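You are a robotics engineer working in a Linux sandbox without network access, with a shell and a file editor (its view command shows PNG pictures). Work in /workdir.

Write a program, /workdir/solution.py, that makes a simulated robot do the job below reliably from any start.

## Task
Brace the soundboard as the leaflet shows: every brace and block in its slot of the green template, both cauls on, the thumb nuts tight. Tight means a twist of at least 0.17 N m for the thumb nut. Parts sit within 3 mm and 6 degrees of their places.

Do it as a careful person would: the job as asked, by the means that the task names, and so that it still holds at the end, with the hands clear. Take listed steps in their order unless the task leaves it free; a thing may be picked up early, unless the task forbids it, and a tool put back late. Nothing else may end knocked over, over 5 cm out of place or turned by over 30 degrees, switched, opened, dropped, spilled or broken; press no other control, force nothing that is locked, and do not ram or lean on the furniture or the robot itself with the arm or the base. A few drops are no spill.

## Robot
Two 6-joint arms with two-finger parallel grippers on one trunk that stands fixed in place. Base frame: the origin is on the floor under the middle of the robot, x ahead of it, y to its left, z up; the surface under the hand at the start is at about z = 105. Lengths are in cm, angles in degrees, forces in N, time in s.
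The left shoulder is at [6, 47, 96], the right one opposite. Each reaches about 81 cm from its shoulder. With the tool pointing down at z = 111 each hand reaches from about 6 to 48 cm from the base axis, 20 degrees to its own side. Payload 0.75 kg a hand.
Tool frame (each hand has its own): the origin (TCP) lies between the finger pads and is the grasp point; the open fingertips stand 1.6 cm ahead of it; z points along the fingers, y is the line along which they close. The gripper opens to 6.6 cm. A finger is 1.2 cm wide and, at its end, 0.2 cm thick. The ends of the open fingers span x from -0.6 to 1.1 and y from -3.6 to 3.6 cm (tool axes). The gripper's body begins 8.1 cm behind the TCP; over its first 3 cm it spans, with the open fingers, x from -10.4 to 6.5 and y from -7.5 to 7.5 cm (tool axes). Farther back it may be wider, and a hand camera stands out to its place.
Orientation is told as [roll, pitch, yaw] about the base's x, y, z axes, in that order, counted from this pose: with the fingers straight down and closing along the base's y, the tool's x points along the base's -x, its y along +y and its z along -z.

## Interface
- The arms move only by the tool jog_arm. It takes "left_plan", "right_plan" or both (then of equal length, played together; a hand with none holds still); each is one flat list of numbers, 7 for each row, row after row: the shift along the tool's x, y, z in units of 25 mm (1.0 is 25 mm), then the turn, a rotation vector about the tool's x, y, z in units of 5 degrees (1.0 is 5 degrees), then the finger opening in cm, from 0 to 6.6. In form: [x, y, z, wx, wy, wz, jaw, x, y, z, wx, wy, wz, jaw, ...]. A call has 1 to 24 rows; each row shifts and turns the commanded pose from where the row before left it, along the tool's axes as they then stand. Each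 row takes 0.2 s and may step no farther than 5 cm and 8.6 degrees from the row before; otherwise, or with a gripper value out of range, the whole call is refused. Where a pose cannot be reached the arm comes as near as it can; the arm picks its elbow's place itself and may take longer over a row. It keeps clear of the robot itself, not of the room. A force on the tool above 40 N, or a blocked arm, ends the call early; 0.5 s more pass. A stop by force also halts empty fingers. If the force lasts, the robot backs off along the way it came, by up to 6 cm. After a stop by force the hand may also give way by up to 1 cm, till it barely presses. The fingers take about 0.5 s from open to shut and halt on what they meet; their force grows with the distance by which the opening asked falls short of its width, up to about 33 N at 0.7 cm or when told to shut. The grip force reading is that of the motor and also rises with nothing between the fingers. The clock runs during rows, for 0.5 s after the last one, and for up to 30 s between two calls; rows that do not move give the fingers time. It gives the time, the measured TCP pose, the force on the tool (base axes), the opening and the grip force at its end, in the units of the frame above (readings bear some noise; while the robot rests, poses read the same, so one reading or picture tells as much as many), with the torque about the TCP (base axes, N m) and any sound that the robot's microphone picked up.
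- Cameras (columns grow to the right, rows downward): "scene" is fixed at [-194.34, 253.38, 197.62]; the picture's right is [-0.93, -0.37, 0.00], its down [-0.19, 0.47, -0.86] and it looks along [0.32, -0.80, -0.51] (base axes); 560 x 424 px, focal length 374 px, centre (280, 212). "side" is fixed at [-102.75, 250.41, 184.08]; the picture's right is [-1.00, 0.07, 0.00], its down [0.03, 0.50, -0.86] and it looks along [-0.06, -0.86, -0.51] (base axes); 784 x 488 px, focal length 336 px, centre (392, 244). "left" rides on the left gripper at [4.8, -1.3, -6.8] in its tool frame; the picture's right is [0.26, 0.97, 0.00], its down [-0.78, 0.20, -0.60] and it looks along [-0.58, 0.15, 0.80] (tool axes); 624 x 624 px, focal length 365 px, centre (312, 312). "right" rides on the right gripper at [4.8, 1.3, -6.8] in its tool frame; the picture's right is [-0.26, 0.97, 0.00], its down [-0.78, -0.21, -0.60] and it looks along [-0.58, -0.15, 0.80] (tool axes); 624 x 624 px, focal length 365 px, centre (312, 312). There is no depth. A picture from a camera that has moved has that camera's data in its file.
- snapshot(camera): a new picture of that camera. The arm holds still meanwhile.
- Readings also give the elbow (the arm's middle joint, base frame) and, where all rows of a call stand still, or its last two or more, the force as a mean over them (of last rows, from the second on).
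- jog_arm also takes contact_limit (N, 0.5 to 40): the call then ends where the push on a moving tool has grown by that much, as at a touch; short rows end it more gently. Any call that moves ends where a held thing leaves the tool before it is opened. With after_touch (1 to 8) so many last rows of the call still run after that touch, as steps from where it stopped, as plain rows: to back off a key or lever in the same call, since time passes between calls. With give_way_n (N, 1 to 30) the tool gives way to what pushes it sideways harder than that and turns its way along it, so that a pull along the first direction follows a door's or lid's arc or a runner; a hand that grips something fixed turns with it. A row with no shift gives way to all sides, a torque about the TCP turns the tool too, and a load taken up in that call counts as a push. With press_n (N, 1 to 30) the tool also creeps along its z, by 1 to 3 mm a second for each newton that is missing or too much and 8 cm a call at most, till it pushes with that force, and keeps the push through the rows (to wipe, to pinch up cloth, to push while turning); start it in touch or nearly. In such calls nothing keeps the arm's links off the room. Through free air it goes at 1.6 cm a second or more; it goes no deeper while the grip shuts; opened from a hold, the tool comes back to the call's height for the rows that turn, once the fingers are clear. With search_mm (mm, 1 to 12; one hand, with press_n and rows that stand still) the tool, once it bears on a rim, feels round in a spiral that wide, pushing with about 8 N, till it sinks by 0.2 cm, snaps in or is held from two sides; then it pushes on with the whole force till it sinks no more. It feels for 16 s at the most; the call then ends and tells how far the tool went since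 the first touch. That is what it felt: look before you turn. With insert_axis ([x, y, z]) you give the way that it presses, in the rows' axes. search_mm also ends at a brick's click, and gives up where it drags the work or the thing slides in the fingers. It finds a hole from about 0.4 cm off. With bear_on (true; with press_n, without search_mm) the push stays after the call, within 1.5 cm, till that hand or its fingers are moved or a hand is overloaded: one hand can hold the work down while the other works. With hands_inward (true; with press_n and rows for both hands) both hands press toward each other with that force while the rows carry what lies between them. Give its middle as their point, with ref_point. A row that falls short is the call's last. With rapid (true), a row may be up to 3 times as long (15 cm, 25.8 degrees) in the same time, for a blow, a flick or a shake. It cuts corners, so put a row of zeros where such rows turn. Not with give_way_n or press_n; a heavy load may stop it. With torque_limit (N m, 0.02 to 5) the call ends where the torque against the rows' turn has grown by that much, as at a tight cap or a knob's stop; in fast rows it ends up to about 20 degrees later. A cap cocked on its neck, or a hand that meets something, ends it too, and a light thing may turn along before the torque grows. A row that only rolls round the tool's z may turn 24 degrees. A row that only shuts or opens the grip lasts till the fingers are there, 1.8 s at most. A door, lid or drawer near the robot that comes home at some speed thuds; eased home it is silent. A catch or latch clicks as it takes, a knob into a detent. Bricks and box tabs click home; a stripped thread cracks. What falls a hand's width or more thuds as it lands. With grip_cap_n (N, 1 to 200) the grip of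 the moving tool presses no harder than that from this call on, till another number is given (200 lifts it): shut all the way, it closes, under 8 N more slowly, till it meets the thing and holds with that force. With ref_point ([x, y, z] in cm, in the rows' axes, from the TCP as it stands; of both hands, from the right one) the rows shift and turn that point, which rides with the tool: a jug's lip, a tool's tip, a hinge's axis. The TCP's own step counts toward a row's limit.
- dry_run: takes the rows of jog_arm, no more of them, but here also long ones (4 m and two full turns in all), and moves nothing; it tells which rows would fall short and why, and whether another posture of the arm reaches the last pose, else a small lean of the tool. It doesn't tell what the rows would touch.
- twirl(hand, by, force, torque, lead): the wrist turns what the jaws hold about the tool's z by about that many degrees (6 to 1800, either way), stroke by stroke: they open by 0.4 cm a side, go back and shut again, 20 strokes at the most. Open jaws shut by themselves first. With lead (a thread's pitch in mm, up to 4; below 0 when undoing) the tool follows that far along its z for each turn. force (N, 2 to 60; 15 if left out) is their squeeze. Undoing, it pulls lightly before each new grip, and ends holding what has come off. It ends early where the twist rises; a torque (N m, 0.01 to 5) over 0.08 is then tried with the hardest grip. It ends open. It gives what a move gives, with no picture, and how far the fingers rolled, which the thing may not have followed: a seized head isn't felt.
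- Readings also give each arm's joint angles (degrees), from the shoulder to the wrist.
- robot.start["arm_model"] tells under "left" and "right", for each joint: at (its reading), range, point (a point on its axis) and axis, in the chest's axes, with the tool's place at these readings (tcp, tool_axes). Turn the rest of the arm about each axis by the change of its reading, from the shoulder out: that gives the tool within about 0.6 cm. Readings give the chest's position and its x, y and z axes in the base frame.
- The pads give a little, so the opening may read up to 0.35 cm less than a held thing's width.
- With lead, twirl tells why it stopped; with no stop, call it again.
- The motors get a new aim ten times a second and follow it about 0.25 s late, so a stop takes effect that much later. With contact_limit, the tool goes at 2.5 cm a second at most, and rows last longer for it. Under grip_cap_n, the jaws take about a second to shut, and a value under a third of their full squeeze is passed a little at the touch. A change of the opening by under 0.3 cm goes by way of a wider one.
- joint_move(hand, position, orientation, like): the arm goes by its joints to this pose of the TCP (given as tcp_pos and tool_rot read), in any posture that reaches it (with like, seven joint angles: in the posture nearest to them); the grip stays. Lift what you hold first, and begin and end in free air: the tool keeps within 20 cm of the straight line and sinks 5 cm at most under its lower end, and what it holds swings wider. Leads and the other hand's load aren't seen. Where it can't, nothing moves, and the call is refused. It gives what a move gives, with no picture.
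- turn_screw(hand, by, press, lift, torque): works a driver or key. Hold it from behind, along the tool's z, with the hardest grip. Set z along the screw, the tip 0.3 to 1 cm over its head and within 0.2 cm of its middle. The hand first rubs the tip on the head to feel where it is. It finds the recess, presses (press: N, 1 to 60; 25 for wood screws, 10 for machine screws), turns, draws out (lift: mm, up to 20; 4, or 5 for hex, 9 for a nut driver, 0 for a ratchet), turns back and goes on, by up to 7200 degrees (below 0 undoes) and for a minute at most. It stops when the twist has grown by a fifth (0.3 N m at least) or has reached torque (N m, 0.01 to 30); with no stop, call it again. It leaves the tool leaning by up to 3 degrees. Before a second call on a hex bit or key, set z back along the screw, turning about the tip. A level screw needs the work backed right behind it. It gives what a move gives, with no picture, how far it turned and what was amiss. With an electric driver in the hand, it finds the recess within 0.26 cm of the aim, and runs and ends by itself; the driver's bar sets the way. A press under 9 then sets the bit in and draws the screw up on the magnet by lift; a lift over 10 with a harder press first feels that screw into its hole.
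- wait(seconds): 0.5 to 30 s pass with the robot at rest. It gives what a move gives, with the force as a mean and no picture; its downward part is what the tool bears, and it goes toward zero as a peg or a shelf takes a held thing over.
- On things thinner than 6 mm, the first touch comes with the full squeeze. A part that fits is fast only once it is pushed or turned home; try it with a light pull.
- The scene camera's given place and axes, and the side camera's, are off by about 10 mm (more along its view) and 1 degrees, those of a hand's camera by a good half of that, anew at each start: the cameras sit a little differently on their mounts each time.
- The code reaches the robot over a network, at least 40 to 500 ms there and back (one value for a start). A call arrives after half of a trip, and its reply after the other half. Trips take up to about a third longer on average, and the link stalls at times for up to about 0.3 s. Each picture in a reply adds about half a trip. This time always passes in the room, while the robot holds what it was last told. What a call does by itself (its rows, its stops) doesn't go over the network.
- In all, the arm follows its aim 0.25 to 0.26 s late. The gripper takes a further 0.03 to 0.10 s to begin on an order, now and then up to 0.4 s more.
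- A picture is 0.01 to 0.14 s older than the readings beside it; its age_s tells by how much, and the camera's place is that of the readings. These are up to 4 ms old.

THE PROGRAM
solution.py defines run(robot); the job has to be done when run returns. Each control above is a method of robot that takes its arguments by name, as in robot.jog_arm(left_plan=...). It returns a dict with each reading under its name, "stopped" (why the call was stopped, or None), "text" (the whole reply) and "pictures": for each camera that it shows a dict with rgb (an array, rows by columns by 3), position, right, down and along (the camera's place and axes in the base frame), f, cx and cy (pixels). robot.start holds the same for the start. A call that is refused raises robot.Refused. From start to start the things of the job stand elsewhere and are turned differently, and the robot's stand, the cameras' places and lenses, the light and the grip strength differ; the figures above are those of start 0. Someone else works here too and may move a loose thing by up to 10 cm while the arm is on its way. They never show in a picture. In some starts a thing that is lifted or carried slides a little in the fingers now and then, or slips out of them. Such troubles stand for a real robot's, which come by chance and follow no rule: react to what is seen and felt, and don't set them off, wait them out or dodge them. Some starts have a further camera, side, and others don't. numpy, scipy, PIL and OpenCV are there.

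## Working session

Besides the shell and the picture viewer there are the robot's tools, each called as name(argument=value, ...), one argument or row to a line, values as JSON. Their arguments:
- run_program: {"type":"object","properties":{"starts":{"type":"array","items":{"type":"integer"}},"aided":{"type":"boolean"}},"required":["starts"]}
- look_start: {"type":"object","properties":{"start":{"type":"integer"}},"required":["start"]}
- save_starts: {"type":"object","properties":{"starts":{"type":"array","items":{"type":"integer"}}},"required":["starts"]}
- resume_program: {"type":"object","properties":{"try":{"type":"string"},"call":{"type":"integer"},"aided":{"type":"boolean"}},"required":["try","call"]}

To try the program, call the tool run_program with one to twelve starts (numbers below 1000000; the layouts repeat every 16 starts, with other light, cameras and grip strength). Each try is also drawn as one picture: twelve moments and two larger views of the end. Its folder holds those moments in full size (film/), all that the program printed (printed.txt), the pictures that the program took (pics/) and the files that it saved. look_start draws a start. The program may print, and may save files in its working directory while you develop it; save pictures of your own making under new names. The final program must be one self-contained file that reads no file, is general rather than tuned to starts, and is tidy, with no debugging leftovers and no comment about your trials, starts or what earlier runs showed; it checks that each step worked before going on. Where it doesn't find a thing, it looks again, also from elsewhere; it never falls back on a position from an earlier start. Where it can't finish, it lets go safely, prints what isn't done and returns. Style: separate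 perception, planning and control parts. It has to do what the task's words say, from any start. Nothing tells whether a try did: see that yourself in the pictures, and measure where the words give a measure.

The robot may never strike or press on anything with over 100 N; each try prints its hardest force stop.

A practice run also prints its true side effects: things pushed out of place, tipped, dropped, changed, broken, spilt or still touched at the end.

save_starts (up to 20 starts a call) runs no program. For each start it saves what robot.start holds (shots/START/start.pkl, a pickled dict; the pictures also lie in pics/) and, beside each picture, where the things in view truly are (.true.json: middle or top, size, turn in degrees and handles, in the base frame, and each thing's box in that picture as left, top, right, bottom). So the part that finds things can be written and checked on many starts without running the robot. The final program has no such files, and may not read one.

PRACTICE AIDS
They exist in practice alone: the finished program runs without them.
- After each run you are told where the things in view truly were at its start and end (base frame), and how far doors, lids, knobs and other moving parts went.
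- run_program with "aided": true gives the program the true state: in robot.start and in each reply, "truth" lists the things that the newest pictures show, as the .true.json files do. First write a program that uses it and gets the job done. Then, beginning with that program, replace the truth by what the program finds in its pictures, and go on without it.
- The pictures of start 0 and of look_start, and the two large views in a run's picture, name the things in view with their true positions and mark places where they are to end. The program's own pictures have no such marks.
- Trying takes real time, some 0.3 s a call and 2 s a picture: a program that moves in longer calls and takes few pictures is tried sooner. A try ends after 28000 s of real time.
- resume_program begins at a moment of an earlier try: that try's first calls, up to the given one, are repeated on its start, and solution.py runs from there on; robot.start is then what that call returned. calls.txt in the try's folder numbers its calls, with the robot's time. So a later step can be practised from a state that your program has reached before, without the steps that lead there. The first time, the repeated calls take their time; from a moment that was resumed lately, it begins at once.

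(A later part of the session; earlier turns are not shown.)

```bash
cd /workdir && wc -l src/*.py dev/*.py && cat src/a_geometry.py src/b_vision.py
```

```text
   340 src/a_geometry.py
   369 src/b_vision.py
   294 src/c_parts.py
   217 src/d_scene.py
   385 src/e_planning.py
   155 src/f_control.py
   183 src/g_rig.py
   263 src/h_hands.py
   177 src/i_job.py
    12 dev/_e.py
   117 dev/ba0.py
     3 dev/core.py
    22 dev/e1.py
    12 dev/e2.py
     7 dev/ed.py
    13 dev/err0.py
    37 dev/err1.py
    43 dev/explib.py
    56 dev/fing0.py
    20 dev/geo1.py
    57 dev/geo2.py
    31 dev/kin.py
    25 dev/layouts.py
    23 dev/lint.py
    28 dev/logs.py
   155 dev/mock.py
    12 dev/mont.py
    52 dev/off.py
     9 dev/ortho.py
    13 dev/plt.py
    25 dev/rv.py
    10 dev/seats.py
    37 dev/t_cal.py
     9 dev/t_dbg.py
    13 dev/t_env.py
    14 dev/t_fm.py
    20 dev/t_goal.py
    18 dev/t_hand.py
    21 dev/t_k.py
     5 dev/t_lag.py
     7 dev/t_log.py
     9 dev/t_miss.py
     9 dev/t_nut.py
    26 dev/t_plan.py
     4 dev/t_prof.py
    22 dev/t_shape.py
    10 dev/t_smoke.py
    24 dev/t_spot.py
    27 dev/t_stiff.py
     6 dev/t_str.py
    11 dev/t_tip.py
    12 dev/t_z.py
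   101 dev/x.py
  3570 total
"""Braces a guitar soundboard with two arms.

The program has five parts: geometry (shapes and kinematics), perception (what the hand cameras
show), planning (grasps and paths), control (moving the arms) and the job itself.
Lengths are in cm and angles in degrees. Poses are 4 x 4 matrices in the base frame.
"""
import itertools
from dataclasses import dataclass

import cv2
import numpy as np
from scipy.interpolate import CubicSpline
from scipy.ndimage import map_coordinates
from scipy.spatial import ConvexHull
from scipy.spatial.transform import Rotation

# ======================================================================================
# Geometry: poses, solids, the board, the parts and the arms
# ======================================================================================

SIDES = ("left", "right")
SIGN = {"left": 1, "right": -1}
UP = np.array([0.0, 0.0, 1.0])


def other(side):
    return "right" if side == "left" else "left"


def wrap(angle, period=360.0):
    return (angle + period / 2) % period - period / 2


def unit(v):
    return v / np.maximum(np.linalg.norm(v, axis=-1, keepdims=True), 1e-12)


def rot(axis, angle):
    """Rotation matrices about a coordinate axis, for one angle or an array of them."""
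    a = np.radians(angle)
    i, j = (axis + 1) % 3, (axis + 2) % 3
    m = np.zeros(np.shape(a) + (3, 3))
    m[..., axis, axis] = 1
    m[..., i, i] = m[..., j, j] = np.cos(a)
    m[..., j, i] = np.sin(a)
    m[..., i, j] = -np.sin(a)
    return m


def turn(vector):
    return Rotation.from_rotvec(vector, degrees=True).as_matrix()


def turn_vector(matrix):
    return Rotation.from_matrix(matrix).as_rotvec(degrees=True)


def pose(position=(0, 0, 0), rotation=np.eye(3)):
    t = np.zeros(np.broadcast_shapes(np.shape(position)[:-1], np.shape(rotation)[:-2]) + (4, 4))
    t[..., :3, :3], t[..., :3, 3], t[..., 3, 3] = rotation, position, 1
    return t


def flat_pose(x, y, z, yaw):
    return pose((x, y, z), rot(2, yaw))


def inverse(t):
    r = np.swapaxes(t[..., :3, :3], -1, -2)
    return pose(-(r @ t[..., :3, 3:])[..., 0], r)


def carry(t, points):
    return np.asarray(points) @ t[:3, :3].T + t[:3, 3]


def carry_all(poses, points):
    return points @ np.swapaxes(poses[..., :3, :3], -1, -2) + poses[..., None, :3, 3]


def shifted(t, shift):
    """The pose moved along the base's axes."""
    return pose(t[..., :3, 3] + shift, t[..., :3, :3])


def nudged(t, step):
    """The pose shifted by step[:3] and turned by step[3:], in its own axes."""
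    return t @ pose(step[..., :3], turn(step[..., 3:]))


def difference(a, b):
    """The step that nudges pose a onto pose b."""
    d = inverse(a) @ b
    return np.concatenate([d[..., :3, 3], turn_vector(d[..., :3, :3])], axis=-1)


def blend(a, b, share):
    share = np.asarray(share, float)[..., None]
    return nudged(a, share * difference(a, b))


def yaw_of(t):
    return np.degrees(np.arctan2(t[1, 0], t[0, 0]))


def tilt_of(t):
    return np.degrees(np.arccos(np.clip(t[2, 2], -1, 1)))


def laid_flat(t, height):
    return flat_pose(*t[:2, 3], height, yaw_of(t))


class Solid:
    """A convex body, given by its corners."""

    def __init__(self, corners, planes=None):
        self.corners = np.asarray(corners, float)
        self.planes = np.unique(ConvexHull(self.corners).equations.round(6), axis=0) if planes is None else planes

    def moved(self, t):
        normals = self.planes[:, :3] @ t[:3, :3].T
        return Solid(carry(t, self.corners), np.c_[normals, self.planes[:, 3] - normals @ t[:3, 3]])

    def clearance(self, points):
        """A lower bound of each point's distance; negative inside."""
        return (points @ self.planes[:, :3].T + self.planes[:, 3]).max(axis=-1)

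    def hides(self, eye, points, margin=0.0):
        """Which points lie behind the body, as seen from the eye."""
        start = self.planes[:, :3] @ eye + self.planes[:, 3] - margin
        rate = (points - eye) @ self.planes[:, :3].T
        rate[np.abs(rate) < 1e-9] = 1e-9
        at = -start / rate
        enter = np.where(rate < 0, at, 0).max(axis=-1)
        leave = np.where(rate > 0, at, 1).min(axis=-1)
        return np.maximum(enter, 0) < np.minimum(leave, 1)


def box(x, y, z):
    return Solid(list(itertools.product(x, y, z)))


def cylinder(radius, bottom, top, centre=(0, 0), facets=24):
    a = np.linspace(0, 2 * np.pi, facets, endpoint=False)
    return Solid([(centre[0] + radius * np.cos(b), centre[1] + radius * np.sin(b), z) for b in a for z in (bottom, top)])


def skin(solid, spacing):
    """Points spread over a convex body's surface."""
    points = [solid.corners]
    for a, b, c in solid.corners[ConvexHull(solid.corners).simplices]:
        n = int(np.ceil(max(np.linalg.norm(a - b), np.linalg.norm(a - c), np.linalg.norm(b - c)) / spacing * 2))
        points.append([(i * a + j * b + (n - i - j) * c) / n for i in range(n + 1) for j in range(n + 1 - i)])
    points = np.vstack(points)
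    return points[np.unique(np.round(points / spacing), axis=0, return_index=True)[1]]


# --- The arms ---------------------------------------------------------------------------

TOOL_DOWN = np.diag([-1.0, 1.0, -1.0])
FLANGE = np.array([[0.0, 0, 1], [0, 1, 0], [-1, 0, 0]])
UPPER_ARM = np.array([6.0, 0.0, 30.0])
FOREARM, HAND = 30.0, 20.0
JOINT_LOW = np.array([-175.0, -104, 13, -175, -105, -175])
JOINT_HIGH = np.array([175.0, 70, 178, 175, 126, 175])
PAD_X, TIP_Z = 0.315, 1.6


def shoulder(side):
    return np.array([6.0, 47.0 * SIGN[side], 96.0])


def arm_chain(side, q):
    """Elbow, wrist and tool pose for joint angles q (..., 6)."""
    s = SIGN[side]
    upper = rot(2, -s * q[..., 0]) @ rot(1, q[..., 1])
    elbow = shoulder(side) + upper @ UPPER_ARM
    fore = upper @ rot(1, q[..., 2] - 90)
    wrist = elbow + FOREARM * fore[..., 0]
    hand = fore @ rot(0, -s * q[..., 3]) @ rot(1, q[..., 4]) @ rot(0, -s * q[..., 5])
    return elbow, wrist, pose(wrist + HAND * hand[..., 0], hand @ FLANGE)


def forward(side, q):
    return arm_chain(side, q)[2]


def backward(side, t):
    """Joint angles for tool poses, and how much farther the wrist could still reach."""
    s = SIGN[side]
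    wrist = t[..., :3, 3] - HAND * t[..., :3, 2] - shoulder(side)
    upper, crook = np.linalg.norm(UPPER_ARM), np.arctan2(UPPER_ARM[0], UPPER_ARM[2])
    distance = np.linalg.norm(wrist, axis=-1)
    bend = np.arccos(np.clip((distance ** 2 - upper ** 2 - FOREARM ** 2) / (2 * upper * FOREARM), -1, 1))
    lean = (np.arctan2(np.hypot(wrist[..., 0], wrist[..., 1]), wrist[..., 2])
            - np.arctan2(FOREARM * np.sin(bend), upper + FOREARM * np.cos(bend)))
    heading = np.arctan2(wrist[..., 1], wrist[..., 0])
    fore = rot(2, np.degrees(heading)) @ rot(1, np.degrees(lean + bend) - 90)
    m = np.swapaxes(fore, -1, -2) @ t[..., :3, :3] @ FLANGE.T
    q = [-s * heading, lean - crook, bend + crook, -s * np.arctan2(m[..., 1, 0], -m[..., 2, 0]),
         np.arccos(np.clip(m[..., 0, 0], -1, 1)), -s * np.arctan2(m[..., 0, 1], m[..., 0, 2])]
    return np.degrees(np.stack(q, axis=-1)), upper + FOREARM - distance


def jacobian(side, q):
    """How the tool moves (shift, turn; its own axes) for one degree of each joint."""
    return difference(forward(side, q), forward(side, q + 0.01 * np.eye(6))).T / 0.01


def tool_pose(position, yaw=0.0, lean=0.0, roll=0.0):
    """Fingers down, then leaning outward along the yaw direction."""
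    return pose(position, rot(2, yaw) @ rot(1, -np.asarray(lean)) @ rot(0, roll) @ TOOL_DOWN)


def camera_mount(side):
    s = SIGN[side]
    axes = np.array([[0.2568 * s, 0.9665, 0], [-0.7749, 0.2060 * s, -0.5975], [-0.5776, 0.1532 * s, 0.8019]])
    return pose((4.775, -1.275 * s, -6.76), Rotation.from_matrix(axes.T).as_matrix())


FINGER_WEDGE = Solid([(0.805, 0, 1.6), (-0.175, 0, 1.6), (0.805, 0.177, 1.6), (-0.175, 0.177, 1.6),
                      (1.45, 0.5, -3.4), (-1.93, 0.5, -3.4), (1.83, 2.38, -3.4), (-1.93, 2.38, -3.4)])
< truncated lines 310-493 >
...       ahead, behind = solid.corners[depth > 0], solid.corners[depth <= 0]
        share = depth[depth > 0, None] / (depth[depth > 0, None] - depth[depth <= 0])
        corners = np.vstack([ahead, *(ahead[:, None] + share[..., None] * (behind - ahead[:, None]))])
        mask = np.zeros(self.rgb.shape[:2], np.uint8)
        if len(corners):
            cv2.fillConvexPoly(mask, cv2.convexHull(np.round((self.project(corners) - 0.5) * 8).astype(np.int32)), 1, shift=3)
        return mask > 0

    def green(self):
        r, g, b = self.channels(1.0)
        return (g > 1.2 * r + 4) & (g > 0.92 * b)


def sample(image, pixels):
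    if image.ndim == 3:
        return np.stack([sample(image[..., c], pixels) for c in range(3)], axis=-1)
    return map_coordinates(image, [pixels[..., 1] - 0.5, pixels[..., 0] - 0.5], order=1, mode="nearest")


def find_steps(image, pixels, normals, reach):
    """Along each normal, where the image falls (or its colour changes) most steeply, and by how much per pixel."""
    offsets = np.arange(-np.ceil(reach) - 1.5, np.ceil(reach) + 1.51, 0.5)
    profile = sample(image, pixels[:, None] + normals[:, None] * offsets[:, None])
    fall = profile[:, :-2] - profile[:, 2:]
    fall = (fall[:, :-2] + 2 * fall[:, 1:-1] + fall[:, 2:]) / 4
    fall = np.linalg.norm(fall, axis=2) if image.ndim == 3 else fall
    offsets = offsets[2:-2]
    best = (fall * (1 - 0.3 * (offsets / (reach + 1)) ** 2))[:, 1:-1].argmax(axis=1) + 1
    a, b, c = (fall[np.arange(len(best)), best + k] for k in (-1, 0, 1))
    found = offsets[best] + 0.25 * np.clip((a - c) / np.minimum(a - 2 * b + c, -1e-6), -1, 1)
    return pixels + normals * found[:, None], np.where((b >= a) & (b >= c), b, 0)


def outline_points(view, corners, spacing, camera=None, wanted=None):
    """Points on the outline of a convex body as the camera sees it, with outward normals in the picture."""
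    pixels = view.project(corners, camera)
    ring = cv2.convexHull(pixels.astype(np.float32), returnPoints=False)[:, 0]
    points, normals = [np.zeros((0, 3))], [np.zeros((0, 2))]
    for i, j in zip(ring, np.roll(ring, -1)):
        edge = pixels[j] - pixels[i]
        length = np.linalg.norm(edge)
        if length < 2 or (wanted and not wanted(i, j)):
            continue
        normal = np.array([edge[1], -edge[0]]) / length
        normal *= np.sign(normal @ (pixels[i] - pixels[ring].mean(axis=0)))
        count = int(np.clip(max(length / spacing, min(3, length / 3)), 1, 80))
        inset = min(0.5, 2.0 / length)
        share = inset + (1 - 2 * inset) * (np.arange(count) + 0.5) / count
        points.append(corners[i] + share[:, None] * (corners[j] - corners[i]))
        normals.append(np.tile(normal, (count, 1)))
    return np.vstack(points), np.vstack(normals)


def robust_fit(misfit, start, scale, prior=None, rounds=4):
    """Least squares that shrugs off outliers. The prior is an information matrix about zero.

    Gives the values, the information that the data hold about them, and the final misfits.
    """
    x = np.array(start, float)
    prior = 1e-6 * np.eye(len(x)) if prior is None else prior
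    for _ in range(rounds):
        r = misfit(x)
        slope = np.array([misfit(x + 1e-3 * e) - r for e in np.eye(len(x))]).T / 1e-3
        weight = 1 / (1 + (r / scale) ** 2) / scale ** 2
        information = slope.T @ (slope * weight[:, None])
        x -= np.linalg.solve(information + prior, slope.T @ (r * weight) + prior @ x)
    return x, information, misfit(x)


def prior_of(*spreads):
    return np.diag(1.0 / np.square(np.hstack(spreads)))


TEMPLATE_EDGES = template_edges()
MAP_SCALE, MAP_HALF = 10, 45


def outline_distance_map():
    """Distance to the template's outer edge on a grid in the board's frame; negative inside."""
    inside = np.zeros((2 * MAP_HALF * MAP_SCALE,) * 2, np.uint8)
    cv2.fillPoly(inside, [np.round((template_outline()[0] + MAP_HALF) * MAP_SCALE - 0.5).astype(np.int32)], 1)
    return (cv2.distanceTransform(1 - inside, cv2.DIST_L2, 5) - cv2.distanceTransform(inside, cv2.DIST_L2, 5)) / MAP_SCALE


OUTLINE_DISTANCE = outline_distance_map()


def green_patches(view):
    """The large green areas of a picture, with their slots closed, and where the fingers are."""
    r, g, b = view.channels(1.0)
    green = view.green()
    dark = cv2.morphologyEx(((np.maximum(r, b) < 80) & ~green).astype(np.uint8), cv2.MORPH_OPEN, np.ones((11, 11)))
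    fingers = cv2.dilate(dark & view.finger_mask(1.2), np.ones((15, 15))) > 0
    solid = cv2.morphologyEx((green & ~fingers).astype(np.uint8), cv2.MORPH_OPEN, np.ones((5, 5)))
    count, labels, stats, _ = cv2.connectedComponentsWithStats(solid)
    areas = stats[1:, cv2.CC_STAT_AREA]
    large = np.isin(labels, 1 + np.flatnonzero(areas > max(1500, 0.1 * areas.max(initial=0))))
    return cv2.morphologyEx(large.astype(np.uint8), cv2.MORPH_CLOSE, np.ones((15, 15))), fingers


def spot_board(view):
    """A rough pose of the board from the green in one picture, or None."""
    patches, fingers = green_patches(view)
    rows, columns = np.mgrid[8:view.size[1]:16, 8:view.size[0]:16].reshape(2, -1)
    ground = view.on_plane(np.c_[columns, rows], TEMPLATE_Z)[:, :2]
    usable = ~fingers[rows, columns] & (np.linalg.norm(ground - (55, 0), axis=1) < 50)
    ground, green = ground[usable], patches[rows, columns][usable] > 0
    if green.sum() < 40:
        return None
    best, steps = (-np.inf, None), np.arange(-14, 14.1, 2.0)
    places = ground[green].mean(axis=0) + np.array(list(itertools.product(steps, steps)))
    for yaw in range(-180, 180, 10):
        local = (ground - places[:, None]) @ rot(2, yaw)[:2, :2]
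        depth = np.clip(sample(OUTLINE_DISTANCE, (local + MAP_HALF) * MAP_SCALE), -2, 2)
        score = (depth * np.where(green, -1, 1)).mean(axis=1)
        if score.max() > best[0]:
            best = score.max(), flat_pose(*places[score.argmax()], 0, yaw)
    return best[1]


def align_outline(view, camera, prior):
    """Brings the camera (in the board's frame) near its true pose by the green's outer edge."""
    patches, fingers = green_patches(view)
    contours = cv2.findContours(patches, cv2.RETR_EXTERNAL, cv2.CHAIN_APPROX_NONE)[0]
    if not contours:
        return camera
    pixels = np.vstack(contours)[::4, 0]
    near_finger = cv2.dilate(fingers.astype(np.uint8), np.ones((9, 9)))[pixels[:, 1], pixels[:, 0]] > 0
    pixels = pixels[view.in_frame(pixels, 10) & ~near_finger] + 0.5
    if len(pixels) < 30:
        return camera

    def misfit(step):
        ground = view.on_plane(pixels, TEMPLATE_Z, nudged(camera, step))
        return sample(OUTLINE_DISTANCE, (ground[:, :2] + MAP_HALF) * MAP_SCALE)

    step = np.zeros(6)
    for scale in (2.0, 1.0, 0.5, 0.25):
        step = robust_fit(misfit, step, scale, prior * 10, 5)[0]
    return nudged(camera, step)


@dataclass
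class Sighting:
    """A camera pose measured against the board or against the fingers."""
    side: str
    joints: np.ndarray
    camera: np.ndarray
    covariance: np.ndarray
    on_board: bool


def fit_camera(view, camera, edges, image, reaches, prior, least):
    """Moves a camera pose till known edges lie on the picture's; edges(camera) gives points and normals."""
    step = np.zeros(6)
    for reach in reaches:
        now = nudged(camera, step)
        points, normals = edges(now)
        if len(points) < least:
            return None
        found, strength = find_steps(image, view.project(points, now), normals, reach)
        clear = strength > 5
        if clear.sum() < least:
            return None
        points, normals, found = points[clear], normals[clear], found[clear]
        step, information, left = robust_fit(
            lambda s: ((view.project(points, nudged(camera, s)) - found) * normals).sum(axis=1),
            step, max(0.4, reach / 5), prior, 3)
    if (np.abs(left) < 0.7).sum() < max(least, 0.6 * len(clear)):
        return None
    return nudged(camera, step), np.linalg.inv(information / 8 + 1e-3 * np.eye(6))


def sight_board(view, board, solids, filled, prior, rough=False):
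    """The camera's pose in the board's frame, from the edges of the template."""
    camera = inverse(board) @ view.camera
    mount = inverse(view.tool) @ view.camera
    if rough:
        camera = align_outline(view, camera, prior)
    flat, inward, owner = TEMPLATE_EDGES
    free = ~np.isin(owner, filled)
    flat, inward = flat[free], np.c_[inward[free], np.zeros(free.sum())]
    fingers = [s.moved(inverse(view.camera)) for s in view.fingers]
    solids = [s.moved(inverse(board)) for s in solids] + STUD_SOLIDS

    def edges(now):
        wall_seen = ((now[:2, 3] - flat) * inward[:, :2]).sum(axis=1) < 0
        points = np.c_[flat, np.where(wall_seen, FLOOR_Z, TEMPLATE_Z)]
        pixels = view.project(points, now)
        along = view.project(points + 0.05 * np.cross(UP, inward), now) - pixels
        normals = unit(np.c_[-along[:, 1], along[:, 0]])
        across = ((view.project(points + 0.5 * inward, now) - pixels) * normals).sum(axis=1)
        sight = unit(points - now[:3, 3])
        hidden_width = (TEMPLATE_Z - FLOOR_Z) * np.abs((sight * inward).sum(axis=1) / sight[:, 2])
        use = view.in_frame(pixels, 8) & (np.abs(across) > 2.5) & (hidden_width < 0.6)
        for solid in solids + [s.moved(now) for s in fingers]:
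            use[use] = ~solid.hides(now[:3, 3], points[use], 0.2)
        return points[use], (normals * np.sign(across)[:, None])[use]

    reaches = (14, 9, 6, 4, 2.5, 2) if rough else (7, 4, 2.5, 2)
    fit = fit_camera(view, camera, edges, view.channels()[0], reaches, prior, 40)
    return fit and Sighting(view.side, view.joints, *fit, True)


def sight_fingers(view, mount, rough=False):
    """The camera's pose in the tool's frame, from the outlines of the empty fingers."""
    def edges(now):
        found = [outline_points(view, s.corners, 8, now, lambda i, j: min(i, j) < 4) for s in finger_solids(view.gap)]
        points, normals = (np.vstack(x) for x in zip(*found))
        use = (points[:, 2] > -1.9) & view.in_frame(view.project(points, now), 8)
        return points[use], -normals[use]

    brightness = 60 * np.log(view.rgb.max(axis=2).astype(np.float32) + 25)
    if rough:
        shifts = np.array(list(itertools.product(np.arange(-1.8, 1.81, 0.3), repeat=3)))
        smooth = cv2.GaussianBlur(np.minimum(brightness, 300), (0, 0), 4)
        points, normals = edges(mount)
        pixels = view.project(points - shifts[:, None], mount)
        contrast = sample(smooth, pixels - 8 * normals) - sample(smooth, pixels + 8 * normals)
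        mount = shifted(mount, shifts[np.clip(contrast, -30, 30).mean(axis=1).argmax()])
    reaches = (20, 12, 8, 5, 3, 2) if rough else (5, 3, 2)
    fit = fit_camera(view, mount, edges, brightness, reaches, prior_of([0.8] * 3, [0.5] * 3), 25)
    return fit and Sighting(view.side, view.joints, *fit, False)


class Calibration:
    """Where the hands, their cameras and the board truly are.

    Each arm has six joint offsets, a shift of its base and six errors of its camera's mount.
    """
    SPREAD = np.array([1, 1, 1, 4, 4, 4] + [1.0] * 3 + [0.6] * 6)
    BOARD_NOISE = np.diag(np.square([0.03] * 3 + [0.05] * 3))
    FINGER_NOISE = np.diag(np.square([0.03] * 3 + [0.15, 0.15, 0.08]))

    def __init__(self):
        self.values = np.zeros(33)
        self.covariance = np.diag(np.concatenate([self.SPREAD, self.SPREAD, [10, 10, 15]]) ** 2)
        self.before = self.values, self.covariance
        self.board_guess = np.eye(4)
        self.sightings = []
        self.nominal_mounts = {side: camera_mount(side) for side in SIDES}

    def loosen_board(self, shift, angle, guess=None):
        """The board may have moved by about so much: earlier sightings no longer pin it down."""
        if guess is not None:
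            step = inverse(self.board_guess) @ guess
            self.values = np.r_[self.values[:30], step[:2, 3], yaw_of(step)]
        self.covariance = self.covariance + np.diag(np.r_[np.zeros(30), shift, shift, angle] ** 2)
        self.before, self.sightings = (self.values, self.covariance), []

    def errors(self, side, values=None):
        values = self.values if values is None else values
        return values[:15] if side == "left" else values[15:30]

    def board(self, values=None):
        x, y, yaw = (self.values if values is None else values)[30:]
        return self.board_guess @ flat_pose(x, y, 0, yaw)

    def mount(self, side, values=None):
        return nudged(self.nominal_mounts[side], self.errors(side, values)[9:])

    def tool(self, side, joints, values=None):
        errors = self.errors(side, values)
        return shifted(forward(side, joints + errors[:6]), errors[6:9])

    def camera(self, side, joints, values=None):
        return self.tool(side, joints, values) @ self.mount(side, values)

    def joints_for(self, side, tool):
        """The readings at which the tool truly has this pose, and the reach that is left."""
        errors = self.errors(side)
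        joints, spare = backward(side, shifted(tool, -errors[6:9]))
        return joints - errors[:6], spare

    def camera_prior(self, side, joints):
        """Information about the camera's pose against the board before a new picture is used."""
        def seen(values):
            return inverse(self.board(values)) @ self.camera(side, joints, values)

        slope = difference(seen(self.values), np.array([seen(self.values + 1e-3 * e) for e in np.eye(33)])).T / 1e-3
        return np.linalg.inv(slope @ self.covariance @ slope.T + 25 * self.BOARD_NOISE)

    def add(self, sighting):
        self.sightings.append(sighting)
        groups = []
        for side, on_board in itertools.product(SIDES, (True, False)):
            own = [s for s in self.sightings if s.side == side and s.on_board == on_board]
            if own:
                noise = self.BOARD_NOISE if on_board else self.FINGER_NOISE
                whiten = np.linalg.inv(np.linalg.cholesky(np.array([s.covariance + noise for s in own])))
                groups.append((side, on_board, np.array([s.joints for s in own]), np.array([s.camera for s in own]), whiten))

        def misfit(values):
            parts = []
            for side, on_board, joints, cameras, whiten in groups:
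                model = inverse(self.board(values)) @ self.camera(side, joints, values) if on_board else self.mount(side, values)
                parts.append((whiten @ difference(cameras, model)[..., None]).ravel())
            return np.concatenate(parts)

        centre, prior = self.before[0], np.linalg.inv(self.before[1])
        step = robust_fit(lambda v: misfit(centre + v) / 30, self.values - centre, 1.0, prior / 900, 2)[0]
        step, information, _ = robust_fit(lambda v: misfit(centre + v) / 2.5, step, 1.0, prior / 6.25, 3)
        self.values, self.covariance = centre + step, np.linalg.inv(6.25 * information + prior)
```

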